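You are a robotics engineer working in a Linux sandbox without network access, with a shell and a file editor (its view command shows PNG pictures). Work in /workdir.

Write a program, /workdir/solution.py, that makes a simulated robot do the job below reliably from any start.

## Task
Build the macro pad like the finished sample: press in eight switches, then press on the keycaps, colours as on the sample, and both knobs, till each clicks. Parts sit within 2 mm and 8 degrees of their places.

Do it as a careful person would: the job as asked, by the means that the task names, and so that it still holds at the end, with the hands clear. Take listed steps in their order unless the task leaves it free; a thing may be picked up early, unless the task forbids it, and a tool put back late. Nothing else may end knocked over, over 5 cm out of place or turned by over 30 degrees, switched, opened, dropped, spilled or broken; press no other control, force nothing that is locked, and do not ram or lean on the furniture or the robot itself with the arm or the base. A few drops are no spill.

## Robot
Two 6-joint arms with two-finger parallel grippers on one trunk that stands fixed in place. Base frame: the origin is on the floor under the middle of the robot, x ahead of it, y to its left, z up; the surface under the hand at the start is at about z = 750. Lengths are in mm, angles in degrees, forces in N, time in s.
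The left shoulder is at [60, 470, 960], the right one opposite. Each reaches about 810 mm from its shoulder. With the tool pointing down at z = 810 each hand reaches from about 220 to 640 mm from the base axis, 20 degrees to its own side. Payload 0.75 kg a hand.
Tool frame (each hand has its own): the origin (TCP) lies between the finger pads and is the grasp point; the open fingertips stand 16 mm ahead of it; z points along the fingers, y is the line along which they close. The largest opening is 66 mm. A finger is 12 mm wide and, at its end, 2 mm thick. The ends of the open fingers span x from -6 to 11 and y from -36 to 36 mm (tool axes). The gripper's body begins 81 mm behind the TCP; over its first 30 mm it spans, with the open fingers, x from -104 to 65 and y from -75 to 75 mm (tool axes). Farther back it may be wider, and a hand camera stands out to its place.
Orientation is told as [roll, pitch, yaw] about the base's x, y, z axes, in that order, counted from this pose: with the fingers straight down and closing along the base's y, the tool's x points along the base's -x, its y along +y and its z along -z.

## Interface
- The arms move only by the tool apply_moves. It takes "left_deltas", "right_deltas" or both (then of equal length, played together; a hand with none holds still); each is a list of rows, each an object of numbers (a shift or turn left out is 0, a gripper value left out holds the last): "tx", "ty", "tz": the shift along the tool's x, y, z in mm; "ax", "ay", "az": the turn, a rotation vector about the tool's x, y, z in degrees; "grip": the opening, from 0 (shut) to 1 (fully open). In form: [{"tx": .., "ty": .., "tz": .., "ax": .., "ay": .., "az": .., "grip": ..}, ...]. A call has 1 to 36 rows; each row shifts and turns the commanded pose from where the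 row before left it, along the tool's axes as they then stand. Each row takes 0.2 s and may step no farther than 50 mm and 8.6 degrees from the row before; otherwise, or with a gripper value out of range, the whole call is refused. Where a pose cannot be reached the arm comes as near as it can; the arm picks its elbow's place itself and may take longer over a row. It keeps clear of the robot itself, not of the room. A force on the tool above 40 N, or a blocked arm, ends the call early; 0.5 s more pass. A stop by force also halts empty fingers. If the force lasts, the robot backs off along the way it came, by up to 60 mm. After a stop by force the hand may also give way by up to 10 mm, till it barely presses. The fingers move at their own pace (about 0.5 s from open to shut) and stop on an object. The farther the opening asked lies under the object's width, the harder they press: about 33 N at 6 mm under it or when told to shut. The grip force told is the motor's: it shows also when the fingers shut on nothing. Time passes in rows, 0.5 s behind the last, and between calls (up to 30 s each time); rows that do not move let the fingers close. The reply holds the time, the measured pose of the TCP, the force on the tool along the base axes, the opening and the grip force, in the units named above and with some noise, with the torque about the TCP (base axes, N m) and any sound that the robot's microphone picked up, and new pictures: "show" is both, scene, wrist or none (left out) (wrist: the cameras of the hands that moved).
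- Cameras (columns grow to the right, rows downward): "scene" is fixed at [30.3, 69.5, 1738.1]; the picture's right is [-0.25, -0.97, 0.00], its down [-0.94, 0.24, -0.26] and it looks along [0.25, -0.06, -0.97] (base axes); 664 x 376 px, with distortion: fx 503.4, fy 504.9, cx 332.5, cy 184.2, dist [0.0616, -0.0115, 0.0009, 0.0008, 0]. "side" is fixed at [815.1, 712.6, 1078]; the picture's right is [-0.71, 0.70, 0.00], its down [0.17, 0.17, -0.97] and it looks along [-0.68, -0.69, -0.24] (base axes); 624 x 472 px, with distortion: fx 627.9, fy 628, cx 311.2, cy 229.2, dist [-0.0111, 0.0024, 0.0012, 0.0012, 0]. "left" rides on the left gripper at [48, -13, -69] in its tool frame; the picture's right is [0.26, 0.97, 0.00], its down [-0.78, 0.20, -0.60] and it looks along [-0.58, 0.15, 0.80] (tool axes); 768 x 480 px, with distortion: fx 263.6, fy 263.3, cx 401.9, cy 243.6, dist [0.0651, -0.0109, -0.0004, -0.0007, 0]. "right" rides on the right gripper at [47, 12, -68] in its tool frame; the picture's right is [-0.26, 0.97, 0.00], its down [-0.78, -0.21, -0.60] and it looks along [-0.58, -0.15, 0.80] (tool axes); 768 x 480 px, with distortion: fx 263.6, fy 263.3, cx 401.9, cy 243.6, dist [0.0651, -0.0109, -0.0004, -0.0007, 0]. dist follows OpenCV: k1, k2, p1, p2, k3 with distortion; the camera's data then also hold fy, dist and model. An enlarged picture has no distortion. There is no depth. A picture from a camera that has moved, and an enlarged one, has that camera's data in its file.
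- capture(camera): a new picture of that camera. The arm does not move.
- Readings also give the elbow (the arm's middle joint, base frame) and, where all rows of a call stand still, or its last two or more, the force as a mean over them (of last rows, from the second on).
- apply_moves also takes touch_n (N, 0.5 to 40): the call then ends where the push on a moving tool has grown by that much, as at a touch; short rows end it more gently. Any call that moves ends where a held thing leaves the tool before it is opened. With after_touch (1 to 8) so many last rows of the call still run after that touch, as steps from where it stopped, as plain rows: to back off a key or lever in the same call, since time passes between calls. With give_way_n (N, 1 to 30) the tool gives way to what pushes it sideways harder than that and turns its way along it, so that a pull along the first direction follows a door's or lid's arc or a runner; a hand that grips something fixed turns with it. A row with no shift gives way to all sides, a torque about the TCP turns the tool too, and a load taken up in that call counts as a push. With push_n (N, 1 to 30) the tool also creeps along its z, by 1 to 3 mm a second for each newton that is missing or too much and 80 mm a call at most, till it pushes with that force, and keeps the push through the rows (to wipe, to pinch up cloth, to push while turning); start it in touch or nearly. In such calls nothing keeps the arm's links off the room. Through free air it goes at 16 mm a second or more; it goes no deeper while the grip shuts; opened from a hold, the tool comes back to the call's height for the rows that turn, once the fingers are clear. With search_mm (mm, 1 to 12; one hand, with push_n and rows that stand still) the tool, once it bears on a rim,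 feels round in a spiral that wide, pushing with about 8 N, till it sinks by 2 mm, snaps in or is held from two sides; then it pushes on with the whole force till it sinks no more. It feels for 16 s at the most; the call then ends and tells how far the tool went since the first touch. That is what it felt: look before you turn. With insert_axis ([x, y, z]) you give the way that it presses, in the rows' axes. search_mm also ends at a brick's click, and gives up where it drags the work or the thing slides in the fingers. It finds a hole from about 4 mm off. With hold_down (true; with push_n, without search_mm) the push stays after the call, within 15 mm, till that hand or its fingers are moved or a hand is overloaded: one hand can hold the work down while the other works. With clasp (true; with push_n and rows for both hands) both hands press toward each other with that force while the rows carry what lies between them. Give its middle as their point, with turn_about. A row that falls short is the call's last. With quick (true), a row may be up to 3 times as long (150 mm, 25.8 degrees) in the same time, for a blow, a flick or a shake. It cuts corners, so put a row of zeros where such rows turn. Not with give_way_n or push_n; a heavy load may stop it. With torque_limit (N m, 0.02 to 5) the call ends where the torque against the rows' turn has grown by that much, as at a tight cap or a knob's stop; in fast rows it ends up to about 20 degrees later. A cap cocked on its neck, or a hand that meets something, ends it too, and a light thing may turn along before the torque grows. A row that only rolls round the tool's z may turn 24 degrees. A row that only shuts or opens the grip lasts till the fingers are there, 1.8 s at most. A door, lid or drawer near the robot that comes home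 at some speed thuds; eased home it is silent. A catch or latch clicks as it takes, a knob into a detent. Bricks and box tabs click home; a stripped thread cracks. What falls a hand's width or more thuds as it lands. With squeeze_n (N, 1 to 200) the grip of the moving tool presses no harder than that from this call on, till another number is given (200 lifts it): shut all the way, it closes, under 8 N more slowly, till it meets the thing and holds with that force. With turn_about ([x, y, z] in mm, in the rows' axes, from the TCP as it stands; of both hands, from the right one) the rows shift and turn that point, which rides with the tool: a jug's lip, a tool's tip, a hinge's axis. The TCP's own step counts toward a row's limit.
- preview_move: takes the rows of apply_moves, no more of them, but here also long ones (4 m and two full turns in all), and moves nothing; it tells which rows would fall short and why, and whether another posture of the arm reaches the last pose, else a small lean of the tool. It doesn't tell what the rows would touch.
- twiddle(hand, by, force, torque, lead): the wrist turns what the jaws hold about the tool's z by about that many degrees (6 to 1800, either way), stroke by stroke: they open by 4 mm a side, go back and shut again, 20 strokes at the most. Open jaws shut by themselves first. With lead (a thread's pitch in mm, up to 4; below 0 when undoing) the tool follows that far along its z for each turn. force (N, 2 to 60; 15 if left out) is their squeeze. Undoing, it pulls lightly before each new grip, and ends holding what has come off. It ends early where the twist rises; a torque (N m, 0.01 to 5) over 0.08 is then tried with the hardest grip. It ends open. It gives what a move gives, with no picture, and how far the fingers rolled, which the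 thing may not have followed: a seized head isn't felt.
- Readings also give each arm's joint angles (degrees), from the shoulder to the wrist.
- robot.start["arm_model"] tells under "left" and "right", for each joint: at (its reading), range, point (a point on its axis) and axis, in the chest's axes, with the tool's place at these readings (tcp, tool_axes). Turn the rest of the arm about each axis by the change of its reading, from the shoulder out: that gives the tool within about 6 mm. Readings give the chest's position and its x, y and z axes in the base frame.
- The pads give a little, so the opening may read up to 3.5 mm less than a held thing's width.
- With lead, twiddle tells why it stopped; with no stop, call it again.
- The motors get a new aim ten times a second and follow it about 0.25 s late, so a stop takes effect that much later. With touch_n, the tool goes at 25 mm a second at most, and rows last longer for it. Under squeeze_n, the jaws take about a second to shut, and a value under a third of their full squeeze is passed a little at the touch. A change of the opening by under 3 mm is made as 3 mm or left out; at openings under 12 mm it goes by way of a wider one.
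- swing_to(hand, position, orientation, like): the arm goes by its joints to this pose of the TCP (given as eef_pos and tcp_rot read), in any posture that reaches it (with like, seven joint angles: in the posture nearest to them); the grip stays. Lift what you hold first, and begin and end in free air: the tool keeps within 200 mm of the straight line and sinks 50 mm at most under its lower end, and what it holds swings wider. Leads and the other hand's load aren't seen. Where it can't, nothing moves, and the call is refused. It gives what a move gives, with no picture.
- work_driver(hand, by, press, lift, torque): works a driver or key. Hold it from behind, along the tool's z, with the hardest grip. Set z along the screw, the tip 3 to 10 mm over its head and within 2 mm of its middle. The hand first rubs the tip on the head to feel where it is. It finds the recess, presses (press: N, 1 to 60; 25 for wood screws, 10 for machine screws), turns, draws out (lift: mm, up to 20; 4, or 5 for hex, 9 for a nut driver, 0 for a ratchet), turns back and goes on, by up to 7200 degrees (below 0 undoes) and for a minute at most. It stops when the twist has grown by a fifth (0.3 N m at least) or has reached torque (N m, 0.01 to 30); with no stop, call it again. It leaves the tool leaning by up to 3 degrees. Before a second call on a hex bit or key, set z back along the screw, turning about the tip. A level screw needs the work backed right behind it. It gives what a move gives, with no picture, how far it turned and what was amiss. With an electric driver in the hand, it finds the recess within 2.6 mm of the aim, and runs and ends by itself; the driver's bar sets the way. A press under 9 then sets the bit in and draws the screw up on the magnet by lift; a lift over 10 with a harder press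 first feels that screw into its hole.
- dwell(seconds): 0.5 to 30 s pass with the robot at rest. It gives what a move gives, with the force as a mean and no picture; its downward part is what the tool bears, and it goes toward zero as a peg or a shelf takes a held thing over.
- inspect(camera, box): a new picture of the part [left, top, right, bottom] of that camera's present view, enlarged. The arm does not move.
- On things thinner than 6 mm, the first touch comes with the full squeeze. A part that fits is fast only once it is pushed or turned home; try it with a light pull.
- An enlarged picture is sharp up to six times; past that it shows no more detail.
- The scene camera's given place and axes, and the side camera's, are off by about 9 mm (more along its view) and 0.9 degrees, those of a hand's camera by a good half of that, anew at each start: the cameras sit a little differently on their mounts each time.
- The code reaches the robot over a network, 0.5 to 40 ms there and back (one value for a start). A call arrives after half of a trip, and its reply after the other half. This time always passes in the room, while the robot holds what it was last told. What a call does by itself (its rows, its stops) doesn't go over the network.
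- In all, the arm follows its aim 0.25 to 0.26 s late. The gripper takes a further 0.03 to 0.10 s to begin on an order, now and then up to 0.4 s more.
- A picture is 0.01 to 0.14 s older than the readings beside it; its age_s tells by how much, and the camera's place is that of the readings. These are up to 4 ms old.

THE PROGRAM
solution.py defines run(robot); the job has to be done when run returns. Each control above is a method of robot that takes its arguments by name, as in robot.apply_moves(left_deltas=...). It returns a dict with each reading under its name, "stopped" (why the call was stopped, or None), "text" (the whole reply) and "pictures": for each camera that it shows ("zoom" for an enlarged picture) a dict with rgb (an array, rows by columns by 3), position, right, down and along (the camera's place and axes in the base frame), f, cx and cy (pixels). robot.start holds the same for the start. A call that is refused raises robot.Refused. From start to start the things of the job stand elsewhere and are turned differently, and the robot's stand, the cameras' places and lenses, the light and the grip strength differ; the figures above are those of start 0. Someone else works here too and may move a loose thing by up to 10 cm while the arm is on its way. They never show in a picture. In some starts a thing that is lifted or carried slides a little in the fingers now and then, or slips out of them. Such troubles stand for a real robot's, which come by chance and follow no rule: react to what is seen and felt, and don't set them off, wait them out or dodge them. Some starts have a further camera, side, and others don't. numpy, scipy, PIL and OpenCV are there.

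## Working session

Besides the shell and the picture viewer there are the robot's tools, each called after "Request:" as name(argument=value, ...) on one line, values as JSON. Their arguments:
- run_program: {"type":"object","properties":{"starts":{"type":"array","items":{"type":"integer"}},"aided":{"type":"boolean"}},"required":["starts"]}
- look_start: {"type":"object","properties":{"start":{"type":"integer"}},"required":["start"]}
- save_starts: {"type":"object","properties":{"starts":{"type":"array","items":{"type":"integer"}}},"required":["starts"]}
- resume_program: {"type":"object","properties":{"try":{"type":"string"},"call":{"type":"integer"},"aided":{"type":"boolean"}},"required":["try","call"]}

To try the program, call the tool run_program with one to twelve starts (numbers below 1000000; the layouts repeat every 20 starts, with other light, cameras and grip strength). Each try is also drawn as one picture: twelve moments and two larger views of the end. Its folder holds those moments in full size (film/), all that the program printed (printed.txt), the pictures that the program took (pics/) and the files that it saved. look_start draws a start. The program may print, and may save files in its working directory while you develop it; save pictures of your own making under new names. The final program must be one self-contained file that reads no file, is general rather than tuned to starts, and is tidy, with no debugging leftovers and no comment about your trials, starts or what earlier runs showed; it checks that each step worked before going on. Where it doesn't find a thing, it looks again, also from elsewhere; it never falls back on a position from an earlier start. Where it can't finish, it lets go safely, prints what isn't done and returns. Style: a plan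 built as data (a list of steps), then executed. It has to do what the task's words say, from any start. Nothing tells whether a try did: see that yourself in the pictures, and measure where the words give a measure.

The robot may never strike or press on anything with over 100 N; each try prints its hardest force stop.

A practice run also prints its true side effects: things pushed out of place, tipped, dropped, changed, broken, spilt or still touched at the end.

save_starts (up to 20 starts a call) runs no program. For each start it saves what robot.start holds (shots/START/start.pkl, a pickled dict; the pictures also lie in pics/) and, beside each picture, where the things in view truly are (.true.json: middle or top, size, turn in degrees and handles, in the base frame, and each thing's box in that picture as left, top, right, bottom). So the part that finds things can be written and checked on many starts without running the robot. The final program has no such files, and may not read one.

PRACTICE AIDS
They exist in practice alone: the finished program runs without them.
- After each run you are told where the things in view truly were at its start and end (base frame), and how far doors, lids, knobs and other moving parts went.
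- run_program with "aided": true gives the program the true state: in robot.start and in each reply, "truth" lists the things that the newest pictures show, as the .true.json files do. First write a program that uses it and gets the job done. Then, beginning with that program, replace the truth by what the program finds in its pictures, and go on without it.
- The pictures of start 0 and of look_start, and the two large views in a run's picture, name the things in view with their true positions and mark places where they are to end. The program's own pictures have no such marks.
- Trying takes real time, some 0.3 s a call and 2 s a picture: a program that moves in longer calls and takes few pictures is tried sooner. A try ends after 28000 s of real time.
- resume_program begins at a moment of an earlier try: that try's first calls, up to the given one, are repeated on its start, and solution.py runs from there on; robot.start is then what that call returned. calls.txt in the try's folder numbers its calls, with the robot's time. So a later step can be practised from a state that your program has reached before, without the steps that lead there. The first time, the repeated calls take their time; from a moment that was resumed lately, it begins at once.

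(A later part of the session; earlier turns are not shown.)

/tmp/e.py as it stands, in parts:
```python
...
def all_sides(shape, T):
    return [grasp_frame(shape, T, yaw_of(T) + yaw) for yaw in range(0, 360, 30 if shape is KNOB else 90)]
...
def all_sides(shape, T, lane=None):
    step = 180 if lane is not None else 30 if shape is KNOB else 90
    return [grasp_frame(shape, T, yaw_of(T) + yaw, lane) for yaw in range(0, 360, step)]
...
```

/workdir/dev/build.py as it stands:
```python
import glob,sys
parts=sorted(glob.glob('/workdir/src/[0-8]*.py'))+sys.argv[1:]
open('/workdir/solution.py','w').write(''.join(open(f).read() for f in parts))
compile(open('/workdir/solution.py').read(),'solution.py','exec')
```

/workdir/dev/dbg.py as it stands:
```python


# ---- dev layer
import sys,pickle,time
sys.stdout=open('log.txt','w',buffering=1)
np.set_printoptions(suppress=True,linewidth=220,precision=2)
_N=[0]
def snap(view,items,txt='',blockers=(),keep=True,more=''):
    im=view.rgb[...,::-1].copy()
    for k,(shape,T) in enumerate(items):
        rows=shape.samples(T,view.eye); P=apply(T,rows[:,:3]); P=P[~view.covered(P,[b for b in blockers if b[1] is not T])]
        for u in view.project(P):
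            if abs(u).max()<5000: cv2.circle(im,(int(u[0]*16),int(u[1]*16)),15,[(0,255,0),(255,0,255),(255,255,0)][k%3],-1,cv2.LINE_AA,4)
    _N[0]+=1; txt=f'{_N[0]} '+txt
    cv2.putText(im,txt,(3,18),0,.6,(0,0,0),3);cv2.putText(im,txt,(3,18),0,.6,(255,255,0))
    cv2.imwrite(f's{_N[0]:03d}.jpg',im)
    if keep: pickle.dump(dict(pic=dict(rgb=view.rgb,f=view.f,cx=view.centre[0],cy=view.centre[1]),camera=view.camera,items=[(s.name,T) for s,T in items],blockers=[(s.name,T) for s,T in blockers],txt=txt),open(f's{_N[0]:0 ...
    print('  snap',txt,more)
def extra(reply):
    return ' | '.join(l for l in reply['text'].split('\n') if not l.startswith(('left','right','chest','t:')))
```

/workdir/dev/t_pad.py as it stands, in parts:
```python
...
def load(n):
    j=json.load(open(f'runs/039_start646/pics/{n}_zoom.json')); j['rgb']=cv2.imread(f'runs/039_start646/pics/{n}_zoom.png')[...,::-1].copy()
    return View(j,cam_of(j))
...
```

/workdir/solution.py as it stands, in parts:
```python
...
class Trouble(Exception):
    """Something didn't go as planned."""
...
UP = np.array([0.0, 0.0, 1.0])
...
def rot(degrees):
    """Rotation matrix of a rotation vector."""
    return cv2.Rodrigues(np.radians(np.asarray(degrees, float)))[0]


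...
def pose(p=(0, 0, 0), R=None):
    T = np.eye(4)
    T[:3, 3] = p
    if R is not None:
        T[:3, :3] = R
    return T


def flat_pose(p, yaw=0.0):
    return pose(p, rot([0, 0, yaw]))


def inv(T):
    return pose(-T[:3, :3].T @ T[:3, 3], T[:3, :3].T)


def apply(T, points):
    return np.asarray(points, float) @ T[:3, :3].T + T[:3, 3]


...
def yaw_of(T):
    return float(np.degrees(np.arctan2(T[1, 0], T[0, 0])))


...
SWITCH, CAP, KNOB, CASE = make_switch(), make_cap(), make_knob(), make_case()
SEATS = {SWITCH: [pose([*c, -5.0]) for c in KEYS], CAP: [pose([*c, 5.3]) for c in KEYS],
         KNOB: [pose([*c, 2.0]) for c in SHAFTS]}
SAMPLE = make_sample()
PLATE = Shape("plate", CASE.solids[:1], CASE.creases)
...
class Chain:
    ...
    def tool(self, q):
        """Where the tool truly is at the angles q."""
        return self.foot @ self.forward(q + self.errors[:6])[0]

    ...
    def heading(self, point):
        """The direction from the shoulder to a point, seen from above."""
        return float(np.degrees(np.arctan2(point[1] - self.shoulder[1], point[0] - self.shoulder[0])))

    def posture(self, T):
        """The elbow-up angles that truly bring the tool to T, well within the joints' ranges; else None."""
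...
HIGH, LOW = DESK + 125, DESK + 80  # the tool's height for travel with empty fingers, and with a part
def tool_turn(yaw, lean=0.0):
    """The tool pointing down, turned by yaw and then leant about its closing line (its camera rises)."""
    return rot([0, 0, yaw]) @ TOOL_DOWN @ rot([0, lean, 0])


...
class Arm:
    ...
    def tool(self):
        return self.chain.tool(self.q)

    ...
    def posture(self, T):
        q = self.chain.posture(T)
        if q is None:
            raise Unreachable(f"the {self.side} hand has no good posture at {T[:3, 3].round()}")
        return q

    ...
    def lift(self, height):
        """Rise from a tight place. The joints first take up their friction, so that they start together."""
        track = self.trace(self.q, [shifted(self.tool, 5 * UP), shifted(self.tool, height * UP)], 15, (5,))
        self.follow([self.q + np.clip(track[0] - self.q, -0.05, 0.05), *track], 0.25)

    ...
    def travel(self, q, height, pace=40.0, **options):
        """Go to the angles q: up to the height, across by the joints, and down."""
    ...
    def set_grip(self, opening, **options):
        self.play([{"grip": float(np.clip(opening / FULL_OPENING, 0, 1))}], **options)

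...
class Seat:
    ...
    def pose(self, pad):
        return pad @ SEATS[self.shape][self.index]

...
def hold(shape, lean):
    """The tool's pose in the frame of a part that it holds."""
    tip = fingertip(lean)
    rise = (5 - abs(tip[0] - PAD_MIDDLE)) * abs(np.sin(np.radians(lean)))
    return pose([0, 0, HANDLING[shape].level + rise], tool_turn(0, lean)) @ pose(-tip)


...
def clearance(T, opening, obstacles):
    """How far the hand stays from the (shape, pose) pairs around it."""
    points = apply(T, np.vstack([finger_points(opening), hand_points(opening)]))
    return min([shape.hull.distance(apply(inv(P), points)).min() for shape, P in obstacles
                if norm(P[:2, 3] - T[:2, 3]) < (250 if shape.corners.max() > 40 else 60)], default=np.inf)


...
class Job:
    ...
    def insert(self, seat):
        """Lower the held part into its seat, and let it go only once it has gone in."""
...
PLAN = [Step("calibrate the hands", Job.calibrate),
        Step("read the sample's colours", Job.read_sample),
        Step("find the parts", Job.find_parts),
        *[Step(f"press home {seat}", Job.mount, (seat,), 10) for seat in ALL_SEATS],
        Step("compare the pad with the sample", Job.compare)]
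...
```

```bash
cd /workdir && sed -i "s/^sub('/sub('src\//" /tmp/e.py && PYTHONPATH=dev python3 /tmp/e.py && python3 dev/build.py && awk 'length>120' solution.py; cat > dev/exp15.py <<'EOF'

# ---- dev: drop some parts between the sample's rows on purpose
CAP_T=1500; CAP_R=30
_dropped=set()
_KEEP=('switch 1','switch 2','cap 1','cap 2','knob 1','knob 2')
PLAN[:]=PLAN[:3]+[s for s in PLAN[3:-1] if str(s.arguments[0]) in _KEEP]
_ins=Job.insert
def _insert(s,seat):
    if str(seat) not in _dropped and str(seat)!='switch 2':
        _dropped.add(str(seat)); L=s.load.arm
        rng=np.random.default_rng(int(abs(L.q[0])*1000))
        for _ in range(20):
            at=apply(s.bench.pads[SAMPLE],[rng.uniform(-45,20),rng.uniform(-14,14),0])
            R=rot([0,0,L.chain.heading(at)])@rot([0,-rng.uniform(0,30),0])@tool_turn(rng.uniform(-90,90))
            T=pose(at+30*UP-R@s.load.foot,R)
            if L.chain.posture(T) is not None: break
        else: return _ins(s,seat)
        L.travel(L.posture(T),LOW)
        print('DROPPING',seat,apply(inv(s.bench.pads[SAMPLE]),apply(L.tool,s.load.foot)).round(),L.tool[:3,3].round())
        L.set_grip(30); L.lift(25); L.set_grip(0)
        raise Trouble('dropped on purpose')
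    return _ins(s,seat)
Job.insert=_insert
EOF
python3 dev/build.py dev/dbg.py dev/trace.py dev/exp15.py; python3 - <<'EOF'
import sys; sys.path.insert(0,'dev')
from core import *
pad=flat_pose([400,0,768],25)
T=flat_pose(apply(pad,[-10,9,0]),70)
for f in all_sides(CAP,T,pad): print(apply(inv(pad),f[:3,3]),yaw_of(inv(pad)@f))
obst=[(PLATE,pad)]+[(sh,pad@S) for sh in (CAP,KNOB) for S in SEATS[sh]]
for lean in (0,8,-8,15,-15,22,-22):
    print(lean,[round(clearance(f@hold(CAP,lean),32,obst),1) for f in all_sides(CAP,T,pad)])
EOF
```

```text
[-10.   7.   0.] 90.0
[-10.   7.   0.] -90.0
0 [np.float64(2.5), np.float64(2.5)]
8 [np.float64(2.0), np.float64(1.5)]
-8 [np.float64(0.9), np.float64(2.1)]
15 [np.float64(1.5), np.float64(0.7)]
-15 [np.float64(-0.1), np.float64(1.7)]
22 [np.float64(1.0), np.float64(0.4)]
-22 [np.float64(-0.3), np.float64(1.3)]
```

```bash
cd /workdir && grep -n "can't get to" runs/040_start3/log.txt; n=$(grep -n "can't get to" runs/040_start3/log.txt | head -1 | cut -d: -f1); sed -n "$((n-14)),$((n+22))p" runs/040_start3/log.txt | cut -c1-190; tail -5 runs/040_start3/log.txt | cut -c1-190
```

```text
870:press home knob 2: the right hand can't get to [512.  41. 811.]
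  snap 557 LOST PAD 
FOUND PAD [496.3  93.2 768. ] yaw -91 tilt 0
  snap 558 LOST PAD 
FOUND PAD [500.9 -94.4 768. ] yaw -89 tilt 0
PICK knob [ 355.9 -198.5  754.8] yaw 7 tilt 0 by right lean 35 yaw 97 strain 41.9 t 1470.7 call 1030
  snap 559 confirm knob 0.73 v1.00 [ 355.8 -198.6  754.2] yaw 4 tilt 1 moved [-0.2 -0.1 -0.6 -0.4 -0.6 -2.6] t 1479.5
  snap 560 straddle knob 0.72 v1.00 [ 355.7 -198.1  754.8] yaw 6 tilt 0 moved [-0.   0.4  0.6 -0.1 -0.2  1.4] t 1481.6
     lined miss [-0.32  0.57] h 3.1 tries 2.0 stretch 491 tilt 35 lag [[0.1, -0.2, -0.5], [-0.0, 0.2, 0.1]]
     sank 0.76 in 11
  snap 561 straddle knob 0.73 v1.00 [ 355.  -199.3  754.9] yaw 5 tilt 2 moved [-0.7 -1.2  0.1 -1.7  0.8 -1.2] t 1494.3
   held 18.7 [-0.3 -0.2  0.4] t 1495.4
INSERT knob 2 t 1495.4
  snap 562 see_load knob 0.87 v0.86 [517.7  45.3 805.7] yaw -156 tilt 2 moved [-1.2  0.8  0.6  2.6  0.7 -4.8] t 1500.0
  snap 563 case 0.69 v0.55 [494.   93.8 767.8] yaw -91 tilt 1 moved [-2.29  0.6  -0.15  0.03 -0.72  0.31] sd [0.04 0.07 0.12 0.11 0.18 0.06]
press home knob 2: the right hand can't get to [512.  41. 811.]
RECOVER t 1500.0 call 1054 [(array([ 269.,  471., 1003.]), 65.8), (array([511.,  41., 823.]), 18.7)]
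PUT [ 353. -190.  774.] lean 36 part [ 355.  -198.8  755.9] yaw 92 tilt 3 t 1500.0
     F2 at 346.31 -197.05 755.70 f [-0.6 -2.9 14.7] op 18.7
  snap 564 LOST PAD 
FOUND PAD [496.4  93.1 768. ] yaw -91 tilt 0
  snap 565 LOST PAD 
FOUND PAD [500.6 -94.3 768. ] yaw -89 tilt 0
PICK knob [ 355.4 -198.4  756.1] yaw 93 tilt 0 by right lean 35 yaw 93 strain 41.6 t 1520.2 call 1071
  snap 566 confirm knob 0.72 v1.00 [ 355.2 -198.7  754.6] yaw 95 tilt 1 moved [-0.2 -0.4 -1.4 -0.5 -0.1  2.4] t 1529.1
  snap 567 straddle knob 0.70 v1.00 [ 355.3 -198.6  754.9] yaw 95 tilt 0 moved [ 0.2  0.1  0.2 -0.  -0.2  0.3] t 1531.2
     lined miss [ 0.89 -0.13] h 4.0 tries 1.1 stretch 496 tilt 35 lag [[-0.0, -0.1, -0.3], [0.0, 0.2, -0.2]]
     sank 0.99 in 11
  snap 568 straddle knob 0.74 v1.00 [ 354.6 -199.5  755.3] yaw 96 tilt 0 moved [-0.7 -0.9  0.4 -0.  -0.2  0.3] t 1542.3
     lined miss [-0.23 -0.46] h 3.5 tries 0.0 stretch 494 tilt 35 lag [[-0.0, 0.0, -0.3], [0.0, 0.2, -0.2]]
     sank 0.60 in 9
  snap 569 straddle knob 0.71 v1.00 [ 354.6 -200.1  755.1] yaw 95 tilt 1 moved [-0.  -0.7 -0.2  0.9 -0.6 -0.4] t 1551.5
   held 18.7 [-1.7 -0.1 -0.3] t 1552.6
INSERT knob 2 t 1552.6
  snap 570 see_load knob 0.86 v0.86 [517.7  45.7 806.1] yaw -151 tilt 2 moved [-1.   0.8 -0.4  1.7  1.1  0.7] t 1557.3
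  snap 571 case 0.68 v0.53 [493.5  93.9 768.3] yaw -91 tilt 1 moved [-2.88  0.85  0.26  0.05 -0.52  0.25] sd [0.04 0.07 0.13 0.12 0.19 0.06]
     lined miss [0.03 0.66] h 4.4 tries 5.1 stretch 582 tilt 36 lag [[0.0, 0.0, 0.1], [0.0, 0.2, -0.2]]
     F0 at -0.04 -0.55 8.75 f [ -6.2 -10.    3.8] op 18.7
     F11 at 2.56 -0.96 -1.52 f [ 2.2  2.7 11.9] op 18.7
   resync right 1575.5 travel
   resync right 1577.5 travel
The macro pad is built.
END t 1585.2 calls 1124 clicks 6
```

```bash
cd /workdir && grep -nE "^(PICK|PUT|DROP|press home|INSERT|PRESS)|held |!!" runs/040_start3/log.txt | sed -n '14,80p' | cut -c1-170
```

```text
261:INSERT switch 2 t 451.1
269:PRESS switch 2 t 469.8
276:   !! 480.3 ['heard: snap'] None [471. 122. 796.]
279:PICK cap [ 337.9 -189.   753. ] yaw 3 tilt 0 by right lean -8 yaw 93 strain 0.9 t 489.3 call 319
285:   held 16.3 [-0.4 -0.  -1.2] t 502.1
286:PUT [374.   5. 769.] lean 8 part [373.2   3.2 751.3] yaw 60 tilt 1 t 502.1
288:PICK cap [371.5   0.5 749.8] yaw 60 tilt 0 by left lean 0 yaw 60 strain 1.2 t 510.4 call 336
299:   held 16.5 [-0.8 -0.1 -1.2] t 531.2
300:INSERT cap 1 t 531.2
307:   !! 546.0 ['heard: snap'] None [470. 141. 791.]
309:PICK cap [390.7 269.  749. ] yaw 52 tilt 0 by left lean 0 yaw 52 strain 0.0 t 549.2 call 369
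315:   held 16.3 [-0.6 -0.1 -0.4] t 559.0
316:DROPPING cap 2 [-33.  -7.  27.] [490. -48. 811.]
317:press home cap 2: dropped on purpose
369:PICK cap [504.4 -71.8 780.5] yaw -161 tilt 100 by right lean 22 yaw -71 strain 29.9 t 668.9 call 428
374:press home cap 2: something is in the right hand's way
383:PICK switch [501.  -42.6 771.5] yaw 0 tilt 0 by right lean 29 yaw -180 strain 11.1 t 702.5 call 455
389:   held 14.3 [ 0.5  0.  -0.9] t 721.0
390:PUT [382. -91. 772.] lean 29 part [386.  -97.6 754. ] yaw 120 tilt 1 t 721.0
394:PICK cap [506.1 -72.8 779.1] yaw -160 tilt 99 by right lean 22 yaw -70 strain 25.4 t 735.8 call 477
399:press home cap 2: something is in the right hand's way
409:PICK cap [504.8 -78.  779.1] yaw -166 tilt 100 by right lean -15 yaw 104 strain 33.6 t 769.9 call 505
414:press home cap 2: something is in the right hand's way
423:PICK cap [505.8 -76.8 777.6] yaw -166 tilt 100 by right lean -15 yaw 104 strain 34.0 t 803.9 call 532
428:press home cap 2: something is in the right hand's way
438:PICK cap [ 443.4 -191.6  751.7] yaw -17 tilt 0 by right lean -8 yaw -17 strain 0.9 t 838.9 call 560
444:   held 16.3 [-0.4  0.1 -1. ] t 850.1
445:PUT [374.   5. 769.] lean 8 part [373.1   3.3 751. ] yaw 60 tilt 1 t 850.1
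447:PICK cap [370.5   2.7 749.7] yaw 60 tilt 0 by left lean 0 yaw 60 strain 0.9 t 859.7 call 576
458:   held 16.5 [ 0.4 -0.  -1. ] t 879.3
459:INSERT cap 2 t 879.3
468:   !! 894.2 ['heard: snap'] None [471. 123. 792.]
470:PICK knob [363.4 105.6 749.9] yaw 12 tilt 0 by left lean -8 yaw 12 strain 4.4 t 897.5 call 609
476:   held 18.7 [ 0.2 -0.  -0.2] t 910.9
477:INSERT knob 1 t 910.9
495:PRESS knob 1 t 939.5
506:   !! 950.9 ['heard: snap'] None [472.  48. 804.]
508:PICK knob [342.4 191.8 749.1] yaw -15 tilt 0 by left lean -15 yaw -15 strain 11.1 t 952.8 call 660
514:   held 18.7 [-0.1 -0.   0.5] t 963.0
515:DROPPING knob 2 [-50. -12.  25.] [481. -38. 813.]
516:press home knob 2: dropped on purpose
608:PICK knob [495.8 -50.5 779.5] yaw 89 tilt 90 by right lean 22 yaw 179 strain 29.6 t 1088.0 call 744
613:press home knob 2: something is in the right hand's way
622:PICK knob [494.8 -50.2 778.2] yaw 89 tilt 90 by right lean -22 yaw -1 strain 28.1 t 1128.5 call 771
628:   held 18.7 [ 1.7 -0.  -9.8] t 1145.6
629:PUT [ 383. -168.  775.] lean 22 part [ 385.6 -172.9  761.5] yaw -150 tilt 90 t 1145.6
672:PICK cap [492.4 -33.3 777.9] yaw -0 tilt 102 by right lean -22 yaw 90 strain 44.2 t 1203.3 call 824
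674:press home knob 2: the cap isn't where it was seen
787:PICK knob [ 387.4 -173.4  765.1] yaw -153 tilt 90 by right lean 34 yaw 117 strain 10.1 t 1329.8 call 910
793:   held 18.7 [11.6  0.1 -2.6] t 1349.3
794:PUT [ 351. -198.  774.] lean 42 part [ 355.4 -200.7  755.7] yaw 59 tilt 14 t 1349.3
839:PICK knob [ 356.2 -198.2  755.2] yaw 4 tilt 0 by right lean -8 yaw 124 strain 0.9 t 1406.6 call 971
843:press home knob 2: something is under the right hand's fingers
850:PICK knob [ 355.5 -197.5  754.6] yaw 5 tilt 0 by right lean -8 yaw 5 strain 0.9 t 1444.3 call 1002
854:press home knob 2: something is under the right hand's fingers
860:PICK knob [ 355.9 -198.5  754.8] yaw 7 tilt 0 by right lean 35 yaw 97 strain 41.9 t 1470.7 call 1030
866:   held 18.7 [-0.3 -0.2  0.4] t 1495.4
867:INSERT knob 2 t 1495.4
870:press home knob 2: the right hand can't get to [512.  41. 811.]
872:PUT [ 353. -190.  774.] lean 36 part [ 355.  -198.8  755.9] yaw 92 tilt 3 t 1500.0
878:PICK knob [ 355.4 -198.4  756.1] yaw 93 tilt 0 by right lean 35 yaw 93 strain 41.6 t 1520.2 call 1071
887:   held 18.7 [-1.7 -0.1 -0.3] t 1552.6
888:INSERT knob 2 t 1552.6
895:   !! 1572.3 ['heard: snap'] None [509.  43. 789.]
```

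Request:
run_program(starts=[0,3,9,6,13,15])

```text
start 0: the program ran to its end; ended at 1079 s after 825 calls; force stops 0; side effects: none; picture: runs/041_start0/film.png
truly, at the start (base frame, mm): macro pad case middle [411.0, 113.0, 765.0], turned -81.0 degrees; key switch middle [257.0, 90.0, 758.0], turned 14.0 degrees; red blank keycap middle [359.0, -159.0, 755.0], turned 97.0 degrees; key switch middle [248.0, 283.0, 758.0], turned -62.0 degrees; white blank keycap middle [293.0, -94.0, 760.0], turned -177.0 degrees; key switch middle [467.0, 324.0, 758.0], turned 106.0 degrees; teal blank keycap middle [286.0, -225.0, 755.0], turned 29.0 degrees; key switch middle [494.0, 133.0, 758.0], turned 38.0 degrees; yellow blank keycap middle [290.0, 239.0, 755.0], turned 11.0 degrees; key switch middle [441.0, 219.0, 758.0], turned 11.0 degrees; teal blank keycap middle [260.0, 46.0, 755.0], turned 174.0 degrees; key switch middle [310.0, 357.0, 758.0], turned 115.0 degrees; yellow blank keycap middle [351.0, -203.0, 755.0], turned -147.0 degrees; key switch middle [256.0, 432.0, 758.0], turned 20.0 degrees; white blank keycap middle [357.0, 214.0, 755.0], turned -72.0 degrees; key switch middle [226.0, 379.0, 758.0], turned 21.0 degrees
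truly, at the end (base frame, mm): macro pad case middle [409.0, 117.0, 765.0], turned -83.0 degrees; key switch middle [379.0, 139.0, 771.0], turned 97.0 degrees; red blank keycap middle [359.0, -159.0, 755.0], turned 97.0 degrees; key switch middle [376.0, 158.0, 771.0], turned 7.0 degrees; white blank keycap middle [293.0, -94.0, 760.0], turned -177.0 degrees; key switch middle [463.0, 324.0, 758.0], turned 106.0 degrees; teal blank keycap middle [376.0, 158.0, 779.0], turned -83.0 degrees; key switch middle [494.0, 133.0, 758.0], turned 38.0 degrees; yellow blank keycap middle [309.0, 87.0, 758.0], turned 93.0 degrees; key switch middle [441.0, 219.0, 758.0], turned 11.0 degrees; teal blank keycap middle [304.0, 21.0, 758.0], turned 176.0 degrees; key switch middle [310.0, 357.0, 758.0], turned 115.0 degrees; yellow blank keycap middle [379.0, 139.0, 779.0], turned 98.0 degrees; key switch middle [256.0, 432.0, 758.0], turned 20.0 degrees; white blank keycap middle [357.0, 214.0, 755.0], turned -72.0 degrees; key switch middle [226.0, 379.0, 758.0], turned 21.0 degrees

start 3: the program ran to its end; ended at 609 s after 508 calls; force stops 0; side effects: none; picture: runs/041_start3/film.png
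truly, at the start (base frame, mm): macro pad case middle [501.0, 86.0, 765.0], turned -90.0 degrees; key switch middle [335.0, 307.0, 758.0], turned 154.0 degrees; red blank keycap middle [410.0, 102.0, 755.0], turned -34.0 degrees; key switch middle [407.0, 211.0, 758.0], turned 156.0 degrees; white blank keycap middle [338.0, 32.0, 755.0], turned -14.0 degrees; key switch middle [489.0, -8.0, 758.0], turned 93.0 degrees; teal blank keycap middle [338.0, -192.0, 760.0], turned -178.0 degrees; key switch middle [359.0, -131.0, 763.0], turned 68.0 degrees; yellow blank keycap middle [395.0, 262.0, 755.0], turned 142.0 degrees; key switch middle [396.0, 52.0, 758.0], turned 72.0 degrees; teal blank keycap middle [385.0, -238.0, 760.0], turned 55.0 degrees; key switch middle [520.0, 367.0, 758.0], turned 3.0 degrees; yellow blank keycap middle [444.0, -196.0, 755.0], turned 72.0 degrees; key switch middle [354.0, 249.0, 758.0], turned 102.0 degrees; white blank keycap middle [410.0, -32.0, 755.0], turned 95.0 degrees; key switch middle [658.0, 198.0, 758.0], turned -30.0 degrees
truly, at the end (base frame, mm): macro pad case middle [498.0, 88.0, 765.0], turned -91.0 degrees; key switch middle [335.0, 307.0, 758.0], turned 154.0 degrees; red blank keycap middle [410.0, 102.0, 755.0], turned -34.0 degrees; key switch middle [472.0, 114.0, 771.0], turned 179.0 degrees; white blank keycap middle [338.0, 32.0, 755.0], turned -14.0 degrees; key switch middle [489.0, -8.0, 758.0], turned 93.0 degrees; teal blank keycap middle [338.0, -192.0, 760.0], turned -178.0 degrees; key switch middle [359.0, -131.0, 763.0], turned 68.0 degrees; yellow blank keycap middle [387.0, -102.0, 760.0], turned -91.0 degrees; key switch middle [472.0, 133.0, 771.0], turned -1.0 degrees; teal blank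 keycap middle [472.0, 133.0, 779.0], turned -1.0 degrees; key switch middle [520.0, 367.0, 758.0], turned 3.0 degrees; yellow blank keycap middle [472.0, 114.0, 779.0], turned 89.0 degrees; key switch middle [354.0, 249.0, 758.0], turned 102.0 degrees; white blank keycap middle [410.0, -32.0, 755.0], turned 95.0 degrees; key switch middle [658.0, 198.0, 758.0], turned -30.0 degrees

start 9: the program ran to its end; ended at 823 s after 676 calls; force stops 0; side effects: none; picture: runs/041_start9/film.png
truly, at the start (base frame, mm): macro pad case middle [430.0, 76.0, 765.0], turned 89.0 degrees; key switch middle [521.0, 121.0, 758.0], turned 150.0 degrees; red blank keycap middle [411.0, -245.0, 755.0], turned 178.0 degrees; key switch middle [371.0, -14.0, 758.0], turned 143.0 degrees; white blank keycap middle [363.0, -256.0, 755.0], turned -91.0 degrees; key switch middle [345.0, 140.0, 758.0], turned 118.0 degrees; teal blank keycap middle [306.0, 44.0, 755.0], turned 160.0 degrees; key switch middle [352.0, 43.0, 758.0], turned 118.0 degrees; yellow blank keycap middle [291.0, 117.0, 755.0], turned -5.0 degrees; key switch middle [395.0, 415.0, 758.0], turned -104.0 degrees; teal blank keycap middle [342.0, -217.0, 760.0], turned -11.0 degrees; key switch middle [342.0, 191.0, 758.0], turned 94.0 degrees; yellow blank keycap middle [332.0, 101.0, 755.0], turned 20.0 degrees; key switch middle [667.0, 303.0, 758.0], turned -73.0 degrees; white blank keycap middle [301.0, -4.0, 755.0], turned -1.0 degrees; key switch middle [542.0, 238.0, 758.0], turned 124.0 degrees
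truly, at the end (base frame, mm): macro pad case middle [433.0, 74.0, 765.0], turned 87.0 degrees; key switch middle [521.0, 121.0, 758.0], turned 150.0 degrees; red blank keycap middle [411.0, -245.0, 755.0], turned 178.0 degrees; key switch middle [371.0, -14.0, 758.0], turned 143.0 degrees; white blank keycap middle [363.0, -256.0, 755.0], turned -91.0 degrees; key switch middle [459.0, 47.0, 771.0], turned 177.0 degrees; teal blank keycap middle [458.0, 28.0, 779.0], turned 178.0 degrees; key switch middle [458.0, 28.0, 771.0], turned 177.0 degrees; yellow blank keycap middle [338.0, -162.0, 760.0], turned -59.0 degrees; key switch middle [395.0, 415.0, 758.0], turned -104.0 degrees; teal blank keycap middle [342.0, -217.0, 760.0], turned -11.0 degrees; key switch middle [340.0, -114.0, 762.0], turned -48.0 degrees; yellow blank keycap middle [459.0, 47.0, 779.0], turned 87.0 degrees; key switch middle [667.0, 303.0, 758.0], turned -73.0 degrees; white blank keycap middle [301.0, -4.0, 755.0], turned -1.0 degrees; key switch middle [542.0, 238.0, 758.0], turned 124.0 degrees

start 6: the program ran to its end; ended at 1038 s after 861 calls; force stops 0; side effects: none; picture: runs/041_start6/film.png
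truly, at the start (base frame, mm): macro pad case middle [391.0, 165.0, 765.0], turned -172.0 degrees; key switch middle [321.0, 353.0, 758.0], turned 98.0 degrees; red blank keycap middle [360.0, -19.0, 760.0], turned 34.0 degrees; key switch middle [298.0, 298.0, 758.0], turned -22.0 degrees; white blank keycap middle [360.0, 71.0, 760.0], turned 149.0 degrees; key switch middle [597.0, 379.0, 758.0], turned -141.0 degrees; teal blank keycap middle [423.0, -120.0, 755.0], turned -127.0 degrees; key switch middle [330.0, 455.0, 758.0], turned 61.0 degrees; yellow blank keycap middle [504.0, 216.0, 755.0], turned 122.0 degrees; key switch middle [388.0, 561.0, 758.0], turned 162.0 degrees; teal blank keycap middle [329.0, -148.0, 755.0], turned -61.0 degrees; key switch middle [512.0, 135.0, 758.0], turned -80.0 degrees; yellow blank keycap middle [322.0, -82.0, 760.0], turned 116.0 degrees; key switch middle [482.0, 277.0, 758.0], turned -135.0 degrees; white blank keycap middle [328.0, 254.0, 755.0], turned -175.0 degrees; key switch middle [418.0, 259.0, 758.0], turned -35.0 degrees
truly, at the end (base frame, mm): macro pad case middle [390.0, 167.0, 765.0], turned -171.0 degrees; key switch middle [321.0, 353.0, 758.0], turned 98.0 degrees; red blank keycap middle [365.0, -23.0, 758.0], turned 38.0 degrees; key switch middle [412.0, 197.0, 771.0], turned 9.0 degrees; white blank keycap middle [360.0, 71.0, 760.0], turned 149.0 degrees; key switch middle [597.0, 379.0, 758.0], turned -141.0 degrees; teal blank keycap middle [322.0, -40.0, 763.0], turned 143.0 degrees; key switch middle [330.0, 455.0, 758.0], turned 61.0 degrees; yellow blank keycap middle [412.0, 197.0, 779.0], turned -171.0 degrees; key switch middle [388.0, 561.0, 758.0], turned 162.0 degrees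; teal blank keycap middle [430.0, 200.0, 779.0], turned 9.0 degrees; key switch middle [512.0, 135.0, 758.0], turned -80.0 degrees; yellow blank keycap middle [322.0, -82.0, 760.0], turned 116.0 degrees; key switch middle [430.0, 200.0, 771.0], turned -171.0 degrees; white blank keycap middle [328.0, 254.0, 755.0], turned -175.0 degrees; key switch middle [338.0, 32.0, 763.0], turned -1.0 degrees

start 13: the program ran to its end; ended at 888 s after 699 calls; force stops 0; side effects: none; picture: runs/041_start13/film.png
truly, at the start (base frame, mm): macro pad case middle [462.0, 51.0, 765.0], turned -86.0 degrees; key switch middle [379.0, 140.0, 758.0], turned 69.0 degrees; red blank keycap middle [357.0, 14.0, 755.0], turned -11.0 degrees; key switch middle [347.0, 385.0, 758.0], turned 81.0 degrees; white blank keycap middle [339.0, 122.0, 755.0], turned -107.0 degrees; key switch middle [576.0, 193.0, 758.0], turned -117.0 degrees; teal blank keycap middle [334.0, -195.0, 760.0], turned -176.0 degrees; key switch middle [327.0, 333.0, 758.0], turned 179.0 degrees; yellow blank keycap middle [366.0, 54.0, 755.0], turned -104.0 degrees; key switch middle [464.0, 170.0, 758.0], turned 33.0 degrees; teal blank keycap middle [369.0, -122.0, 760.0], turned -71.0 degrees; key switch middle [555.0, 273.0, 758.0], turned -91.0 degrees; yellow blank keycap middle [274.0, 15.0, 755.0], turned 52.0 degrees; key switch middle [417.0, 370.0, 758.0], turned 106.0 degrees; white blank keycap middle [319.0, 35.0, 755.0], turned -154.0 degrees; key switch middle [278.0, 97.0, 758.0], turned 87.0 degrees
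truly, at the end (base frame, mm): macro pad case middle [463.0, 55.0, 765.0], turned -89.0 degrees; key switch middle [435.0, 100.0, 771.0], turned 91.0 degrees; red blank keycap middle [357.0, 14.0, 755.0], turned -11.0 degrees; key switch middle [347.0, 385.0, 758.0], turned 81.0 degrees; white blank keycap middle [339.0, 122.0, 755.0], turned -107.0 degrees; key switch middle [576.0, 193.0, 758.0], turned -117.0 degrees; teal blank keycap middle [435.0, 100.0, 779.0], turned -89.0 degrees; key switch middle [327.0, 333.0, 758.0], turned 179.0 degrees; yellow blank keycap middle [435.0, 81.0, 779.0], turned -88.0 degrees; key switch middle [435.0, 81.0, 771.0], turned 1.0 degrees; teal blank keycap middle [369.0, -122.0, 760.0], turned -71.0 degrees; key switch middle [555.0, 273.0, 758.0], turned -91.0 degrees; yellow blank keycap middle [315.0, -4.0, 755.0], turned -90.0 degrees; key switch middle [417.0, 370.0, 758.0], turned 106.0 degrees; white blank keycap middle [319.0, 35.0, 755.0], turned -154.0 degrees; key switch middle [345.0, -69.0, 762.0], turned -4.0 degrees

start 15: the program ran to its end; ended at 997 s after 801 calls; force stops 0; side effects: none; picture: runs/041_start15/film.png
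truly, at the start (base frame, mm): macro pad case middle [516.0, 142.0, 765.0], turned -99.0 degrees; key switch middle [545.0, 323.0, 758.0], turned -177.0 degrees; red blank keycap middle [430.0, 49.0, 755.0], turned 99.0 degrees; key switch middle [699.0, 213.0, 758.0], turned 159.0 degrees; white blank keycap middle [414.0, 126.0, 755.0], turned 70.0 degrees; key switch middle [362.0, 126.0, 758.0], turned 23.0 degrees; teal blank keycap middle [381.0, 70.0, 755.0], turned -98.0 degrees; key switch middle [384.0, 290.0, 758.0], turned 30.0 degrees; yellow blank keycap middle [467.0, -189.0, 755.0], turned 30.0 degrees; key switch middle [480.0, 462.0, 758.0], turned -120.0 degrees; teal blank keycap middle [415.0, -204.0, 755.0], turned -122.0 degrees; key switch middle [337.0, 163.0, 758.0], turned 18.0 degrees; yellow blank keycap middle [374.0, -133.0, 760.0], turned 167.0 degrees; key switch middle [343.0, 299.0, 758.0], turned -111.0 degrees; white blank keycap middle [351.0, 205.0, 755.0], turned -88.0 degrees; key switch middle [650.0, 312.0, 758.0], turned -18.0 degrees
truly, at the end (base frame, mm): macro pad case middle [514.0, 144.0, 765.0], turned -99.0 degrees; key switch middle [491.0, 174.0, 771.0], turned -99.0 degrees; red blank keycap middle [430.0, 49.0, 755.0], turned 99.0 degrees; key switch middle [699.0, 213.0, 758.0], turned 159.0 degrees; white blank keycap middle [414.0, 126.0, 755.0], turned 70.0 degrees; key switch middle [494.0, 192.0, 771.0], turned 81.0 degrees; teal blank keycap middle [367.0, -85.0, 760.0], turned 88.0 degrees; key switch middle [384.0, 290.0, 758.0], turned 30.0 degrees; yellow blank keycap middle [440.0, -68.0, 755.0], turned -26.0 degrees; key switch middle [480.0, 462.0, 758.0], turned -120.0 degrees; teal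 blank keycap middle [494.0, 192.0, 779.0], turned -97.0 degrees; key switch middle [369.0, -40.0, 763.0], turned -121.0 degrees; yellow blank keycap middle [491.0, 174.0, 779.0], turned -98.0 degrees; key switch middle [343.0, 299.0, 758.0], turned -111.0 degrees; white blank keycap middle [351.0, 205.0, 755.0], turned -88.0 degrees; key switch middle [650.0, 312.0, 758.0], turned -18.0 degrees
```

```bash
cd /workdir; for s in 0 3 9 6 13 15; do echo == $s; cut -c1-130 runs/041_start$s/log.txt | grep -E 'DROP|^press home|Not done|built' | grep -v 'on purpose' | head -32; done
```

```text
== 0
DROPPING switch 1 [  9. -10.  26.] [394. -48. 813.]
press home switch 1: the part sits too deep in the fingers
DROPPING cap 1 [-47. -14.  28.] [391.   8. 814.]
DROPPING cap 2 [-42.   8.  25.] [416.  -1. 811.]
DROPPING knob 1 [-18.  12.  25.] [418. -24. 811.]
press home knob 2: the knob isn't where it was seen
DROPPING knob 2 [ 1.  3. 27.] [407. -43. 814.]
The macro pad is built.
== 3
DROPPING cap 2 [-44.  -9.  26.] [489. -41. 811.]
DROPPING knob 1 [-32.  -3.  24.] [494. -52. 812.]
The macro pad is built.
== 9
DROPPING switch 1 [-36.  -4.  27.] [449. -64. 813.]
DROPPING cap 1 [-36.   3.  27.] [456. -63. 812.]
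DROPPING cap 2 [-23. -12.  26.] [442. -76. 811.]
DROPPING knob 1 [-10.  -7.  22.] [441. -89. 807.]
DROPPING knob 2 [-36.  -7.  28.] [449. -62. 816.]
The macro pad is built.
== 6
DROPPING switch 1 [-1.  4. 26.] [449.  14. 813.]
press home switch 1: the part sits too deep in the fingers
DROPPING cap 1 [13. -7. 30.] [442.   2. 817.]
DROPPING cap 2 [-5. -1. 27.] [447.  15. 813.]
DROPPING knob 1 [-14. -11.  30.] [435.  33. 817.]
press home knob 2: the left hand was stopped in row 6 (left hand): the held thing left the tool; the commanded pose is now the mea
The macro pad is built.
== 13
DROPPING switch 1 [-33. -13.  24.] [435. -60. 811.]
DROPPING cap 2 [-35. -16.  20.] [433. -58. 806.]
DROPPING knob 1 [-8. -4. 25.] [442. -84. 812.]
DROPPING knob 2 [ 0. -9. 25.] [436. -94. 814.]
The macro pad is built.
== 15
DROPPING switch 1 [-9.  8. 22.] [505. -25. 809.]
DROPPING cap 1 [-24.   6.  27.] [502. -11. 812.]
press home cap 2: the left hand was stopped in row 20 (left hand): the held thing left the tool; the commanded pose is now the mea
DROPPING knob 1 [-27. -17.  22.] [482.  -7. 809.]
DROPPING knob 2 [-24.  -9.  28.] [491.  -9. 816.]
The macro pad is built.
```

```bash
cd /workdir && python3 dev/build.py && awk 'length>120' solution.py; cp solution.py dev/final_042.py; rm -rf dev/src_042; cp -r src dev/src_042; python3 -m pyflakes solution.py 2>&1 | head; grep -n "open(\|pickle\|truth" solution.py; wc -l solution.py
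```

```text
python3.13: No module named pyflakes
1698:    def is_open(self, point, floor):
1725:                      if (thorough or merit > 0.12) and self.is_open(point, floor)
2229 solution.py
```

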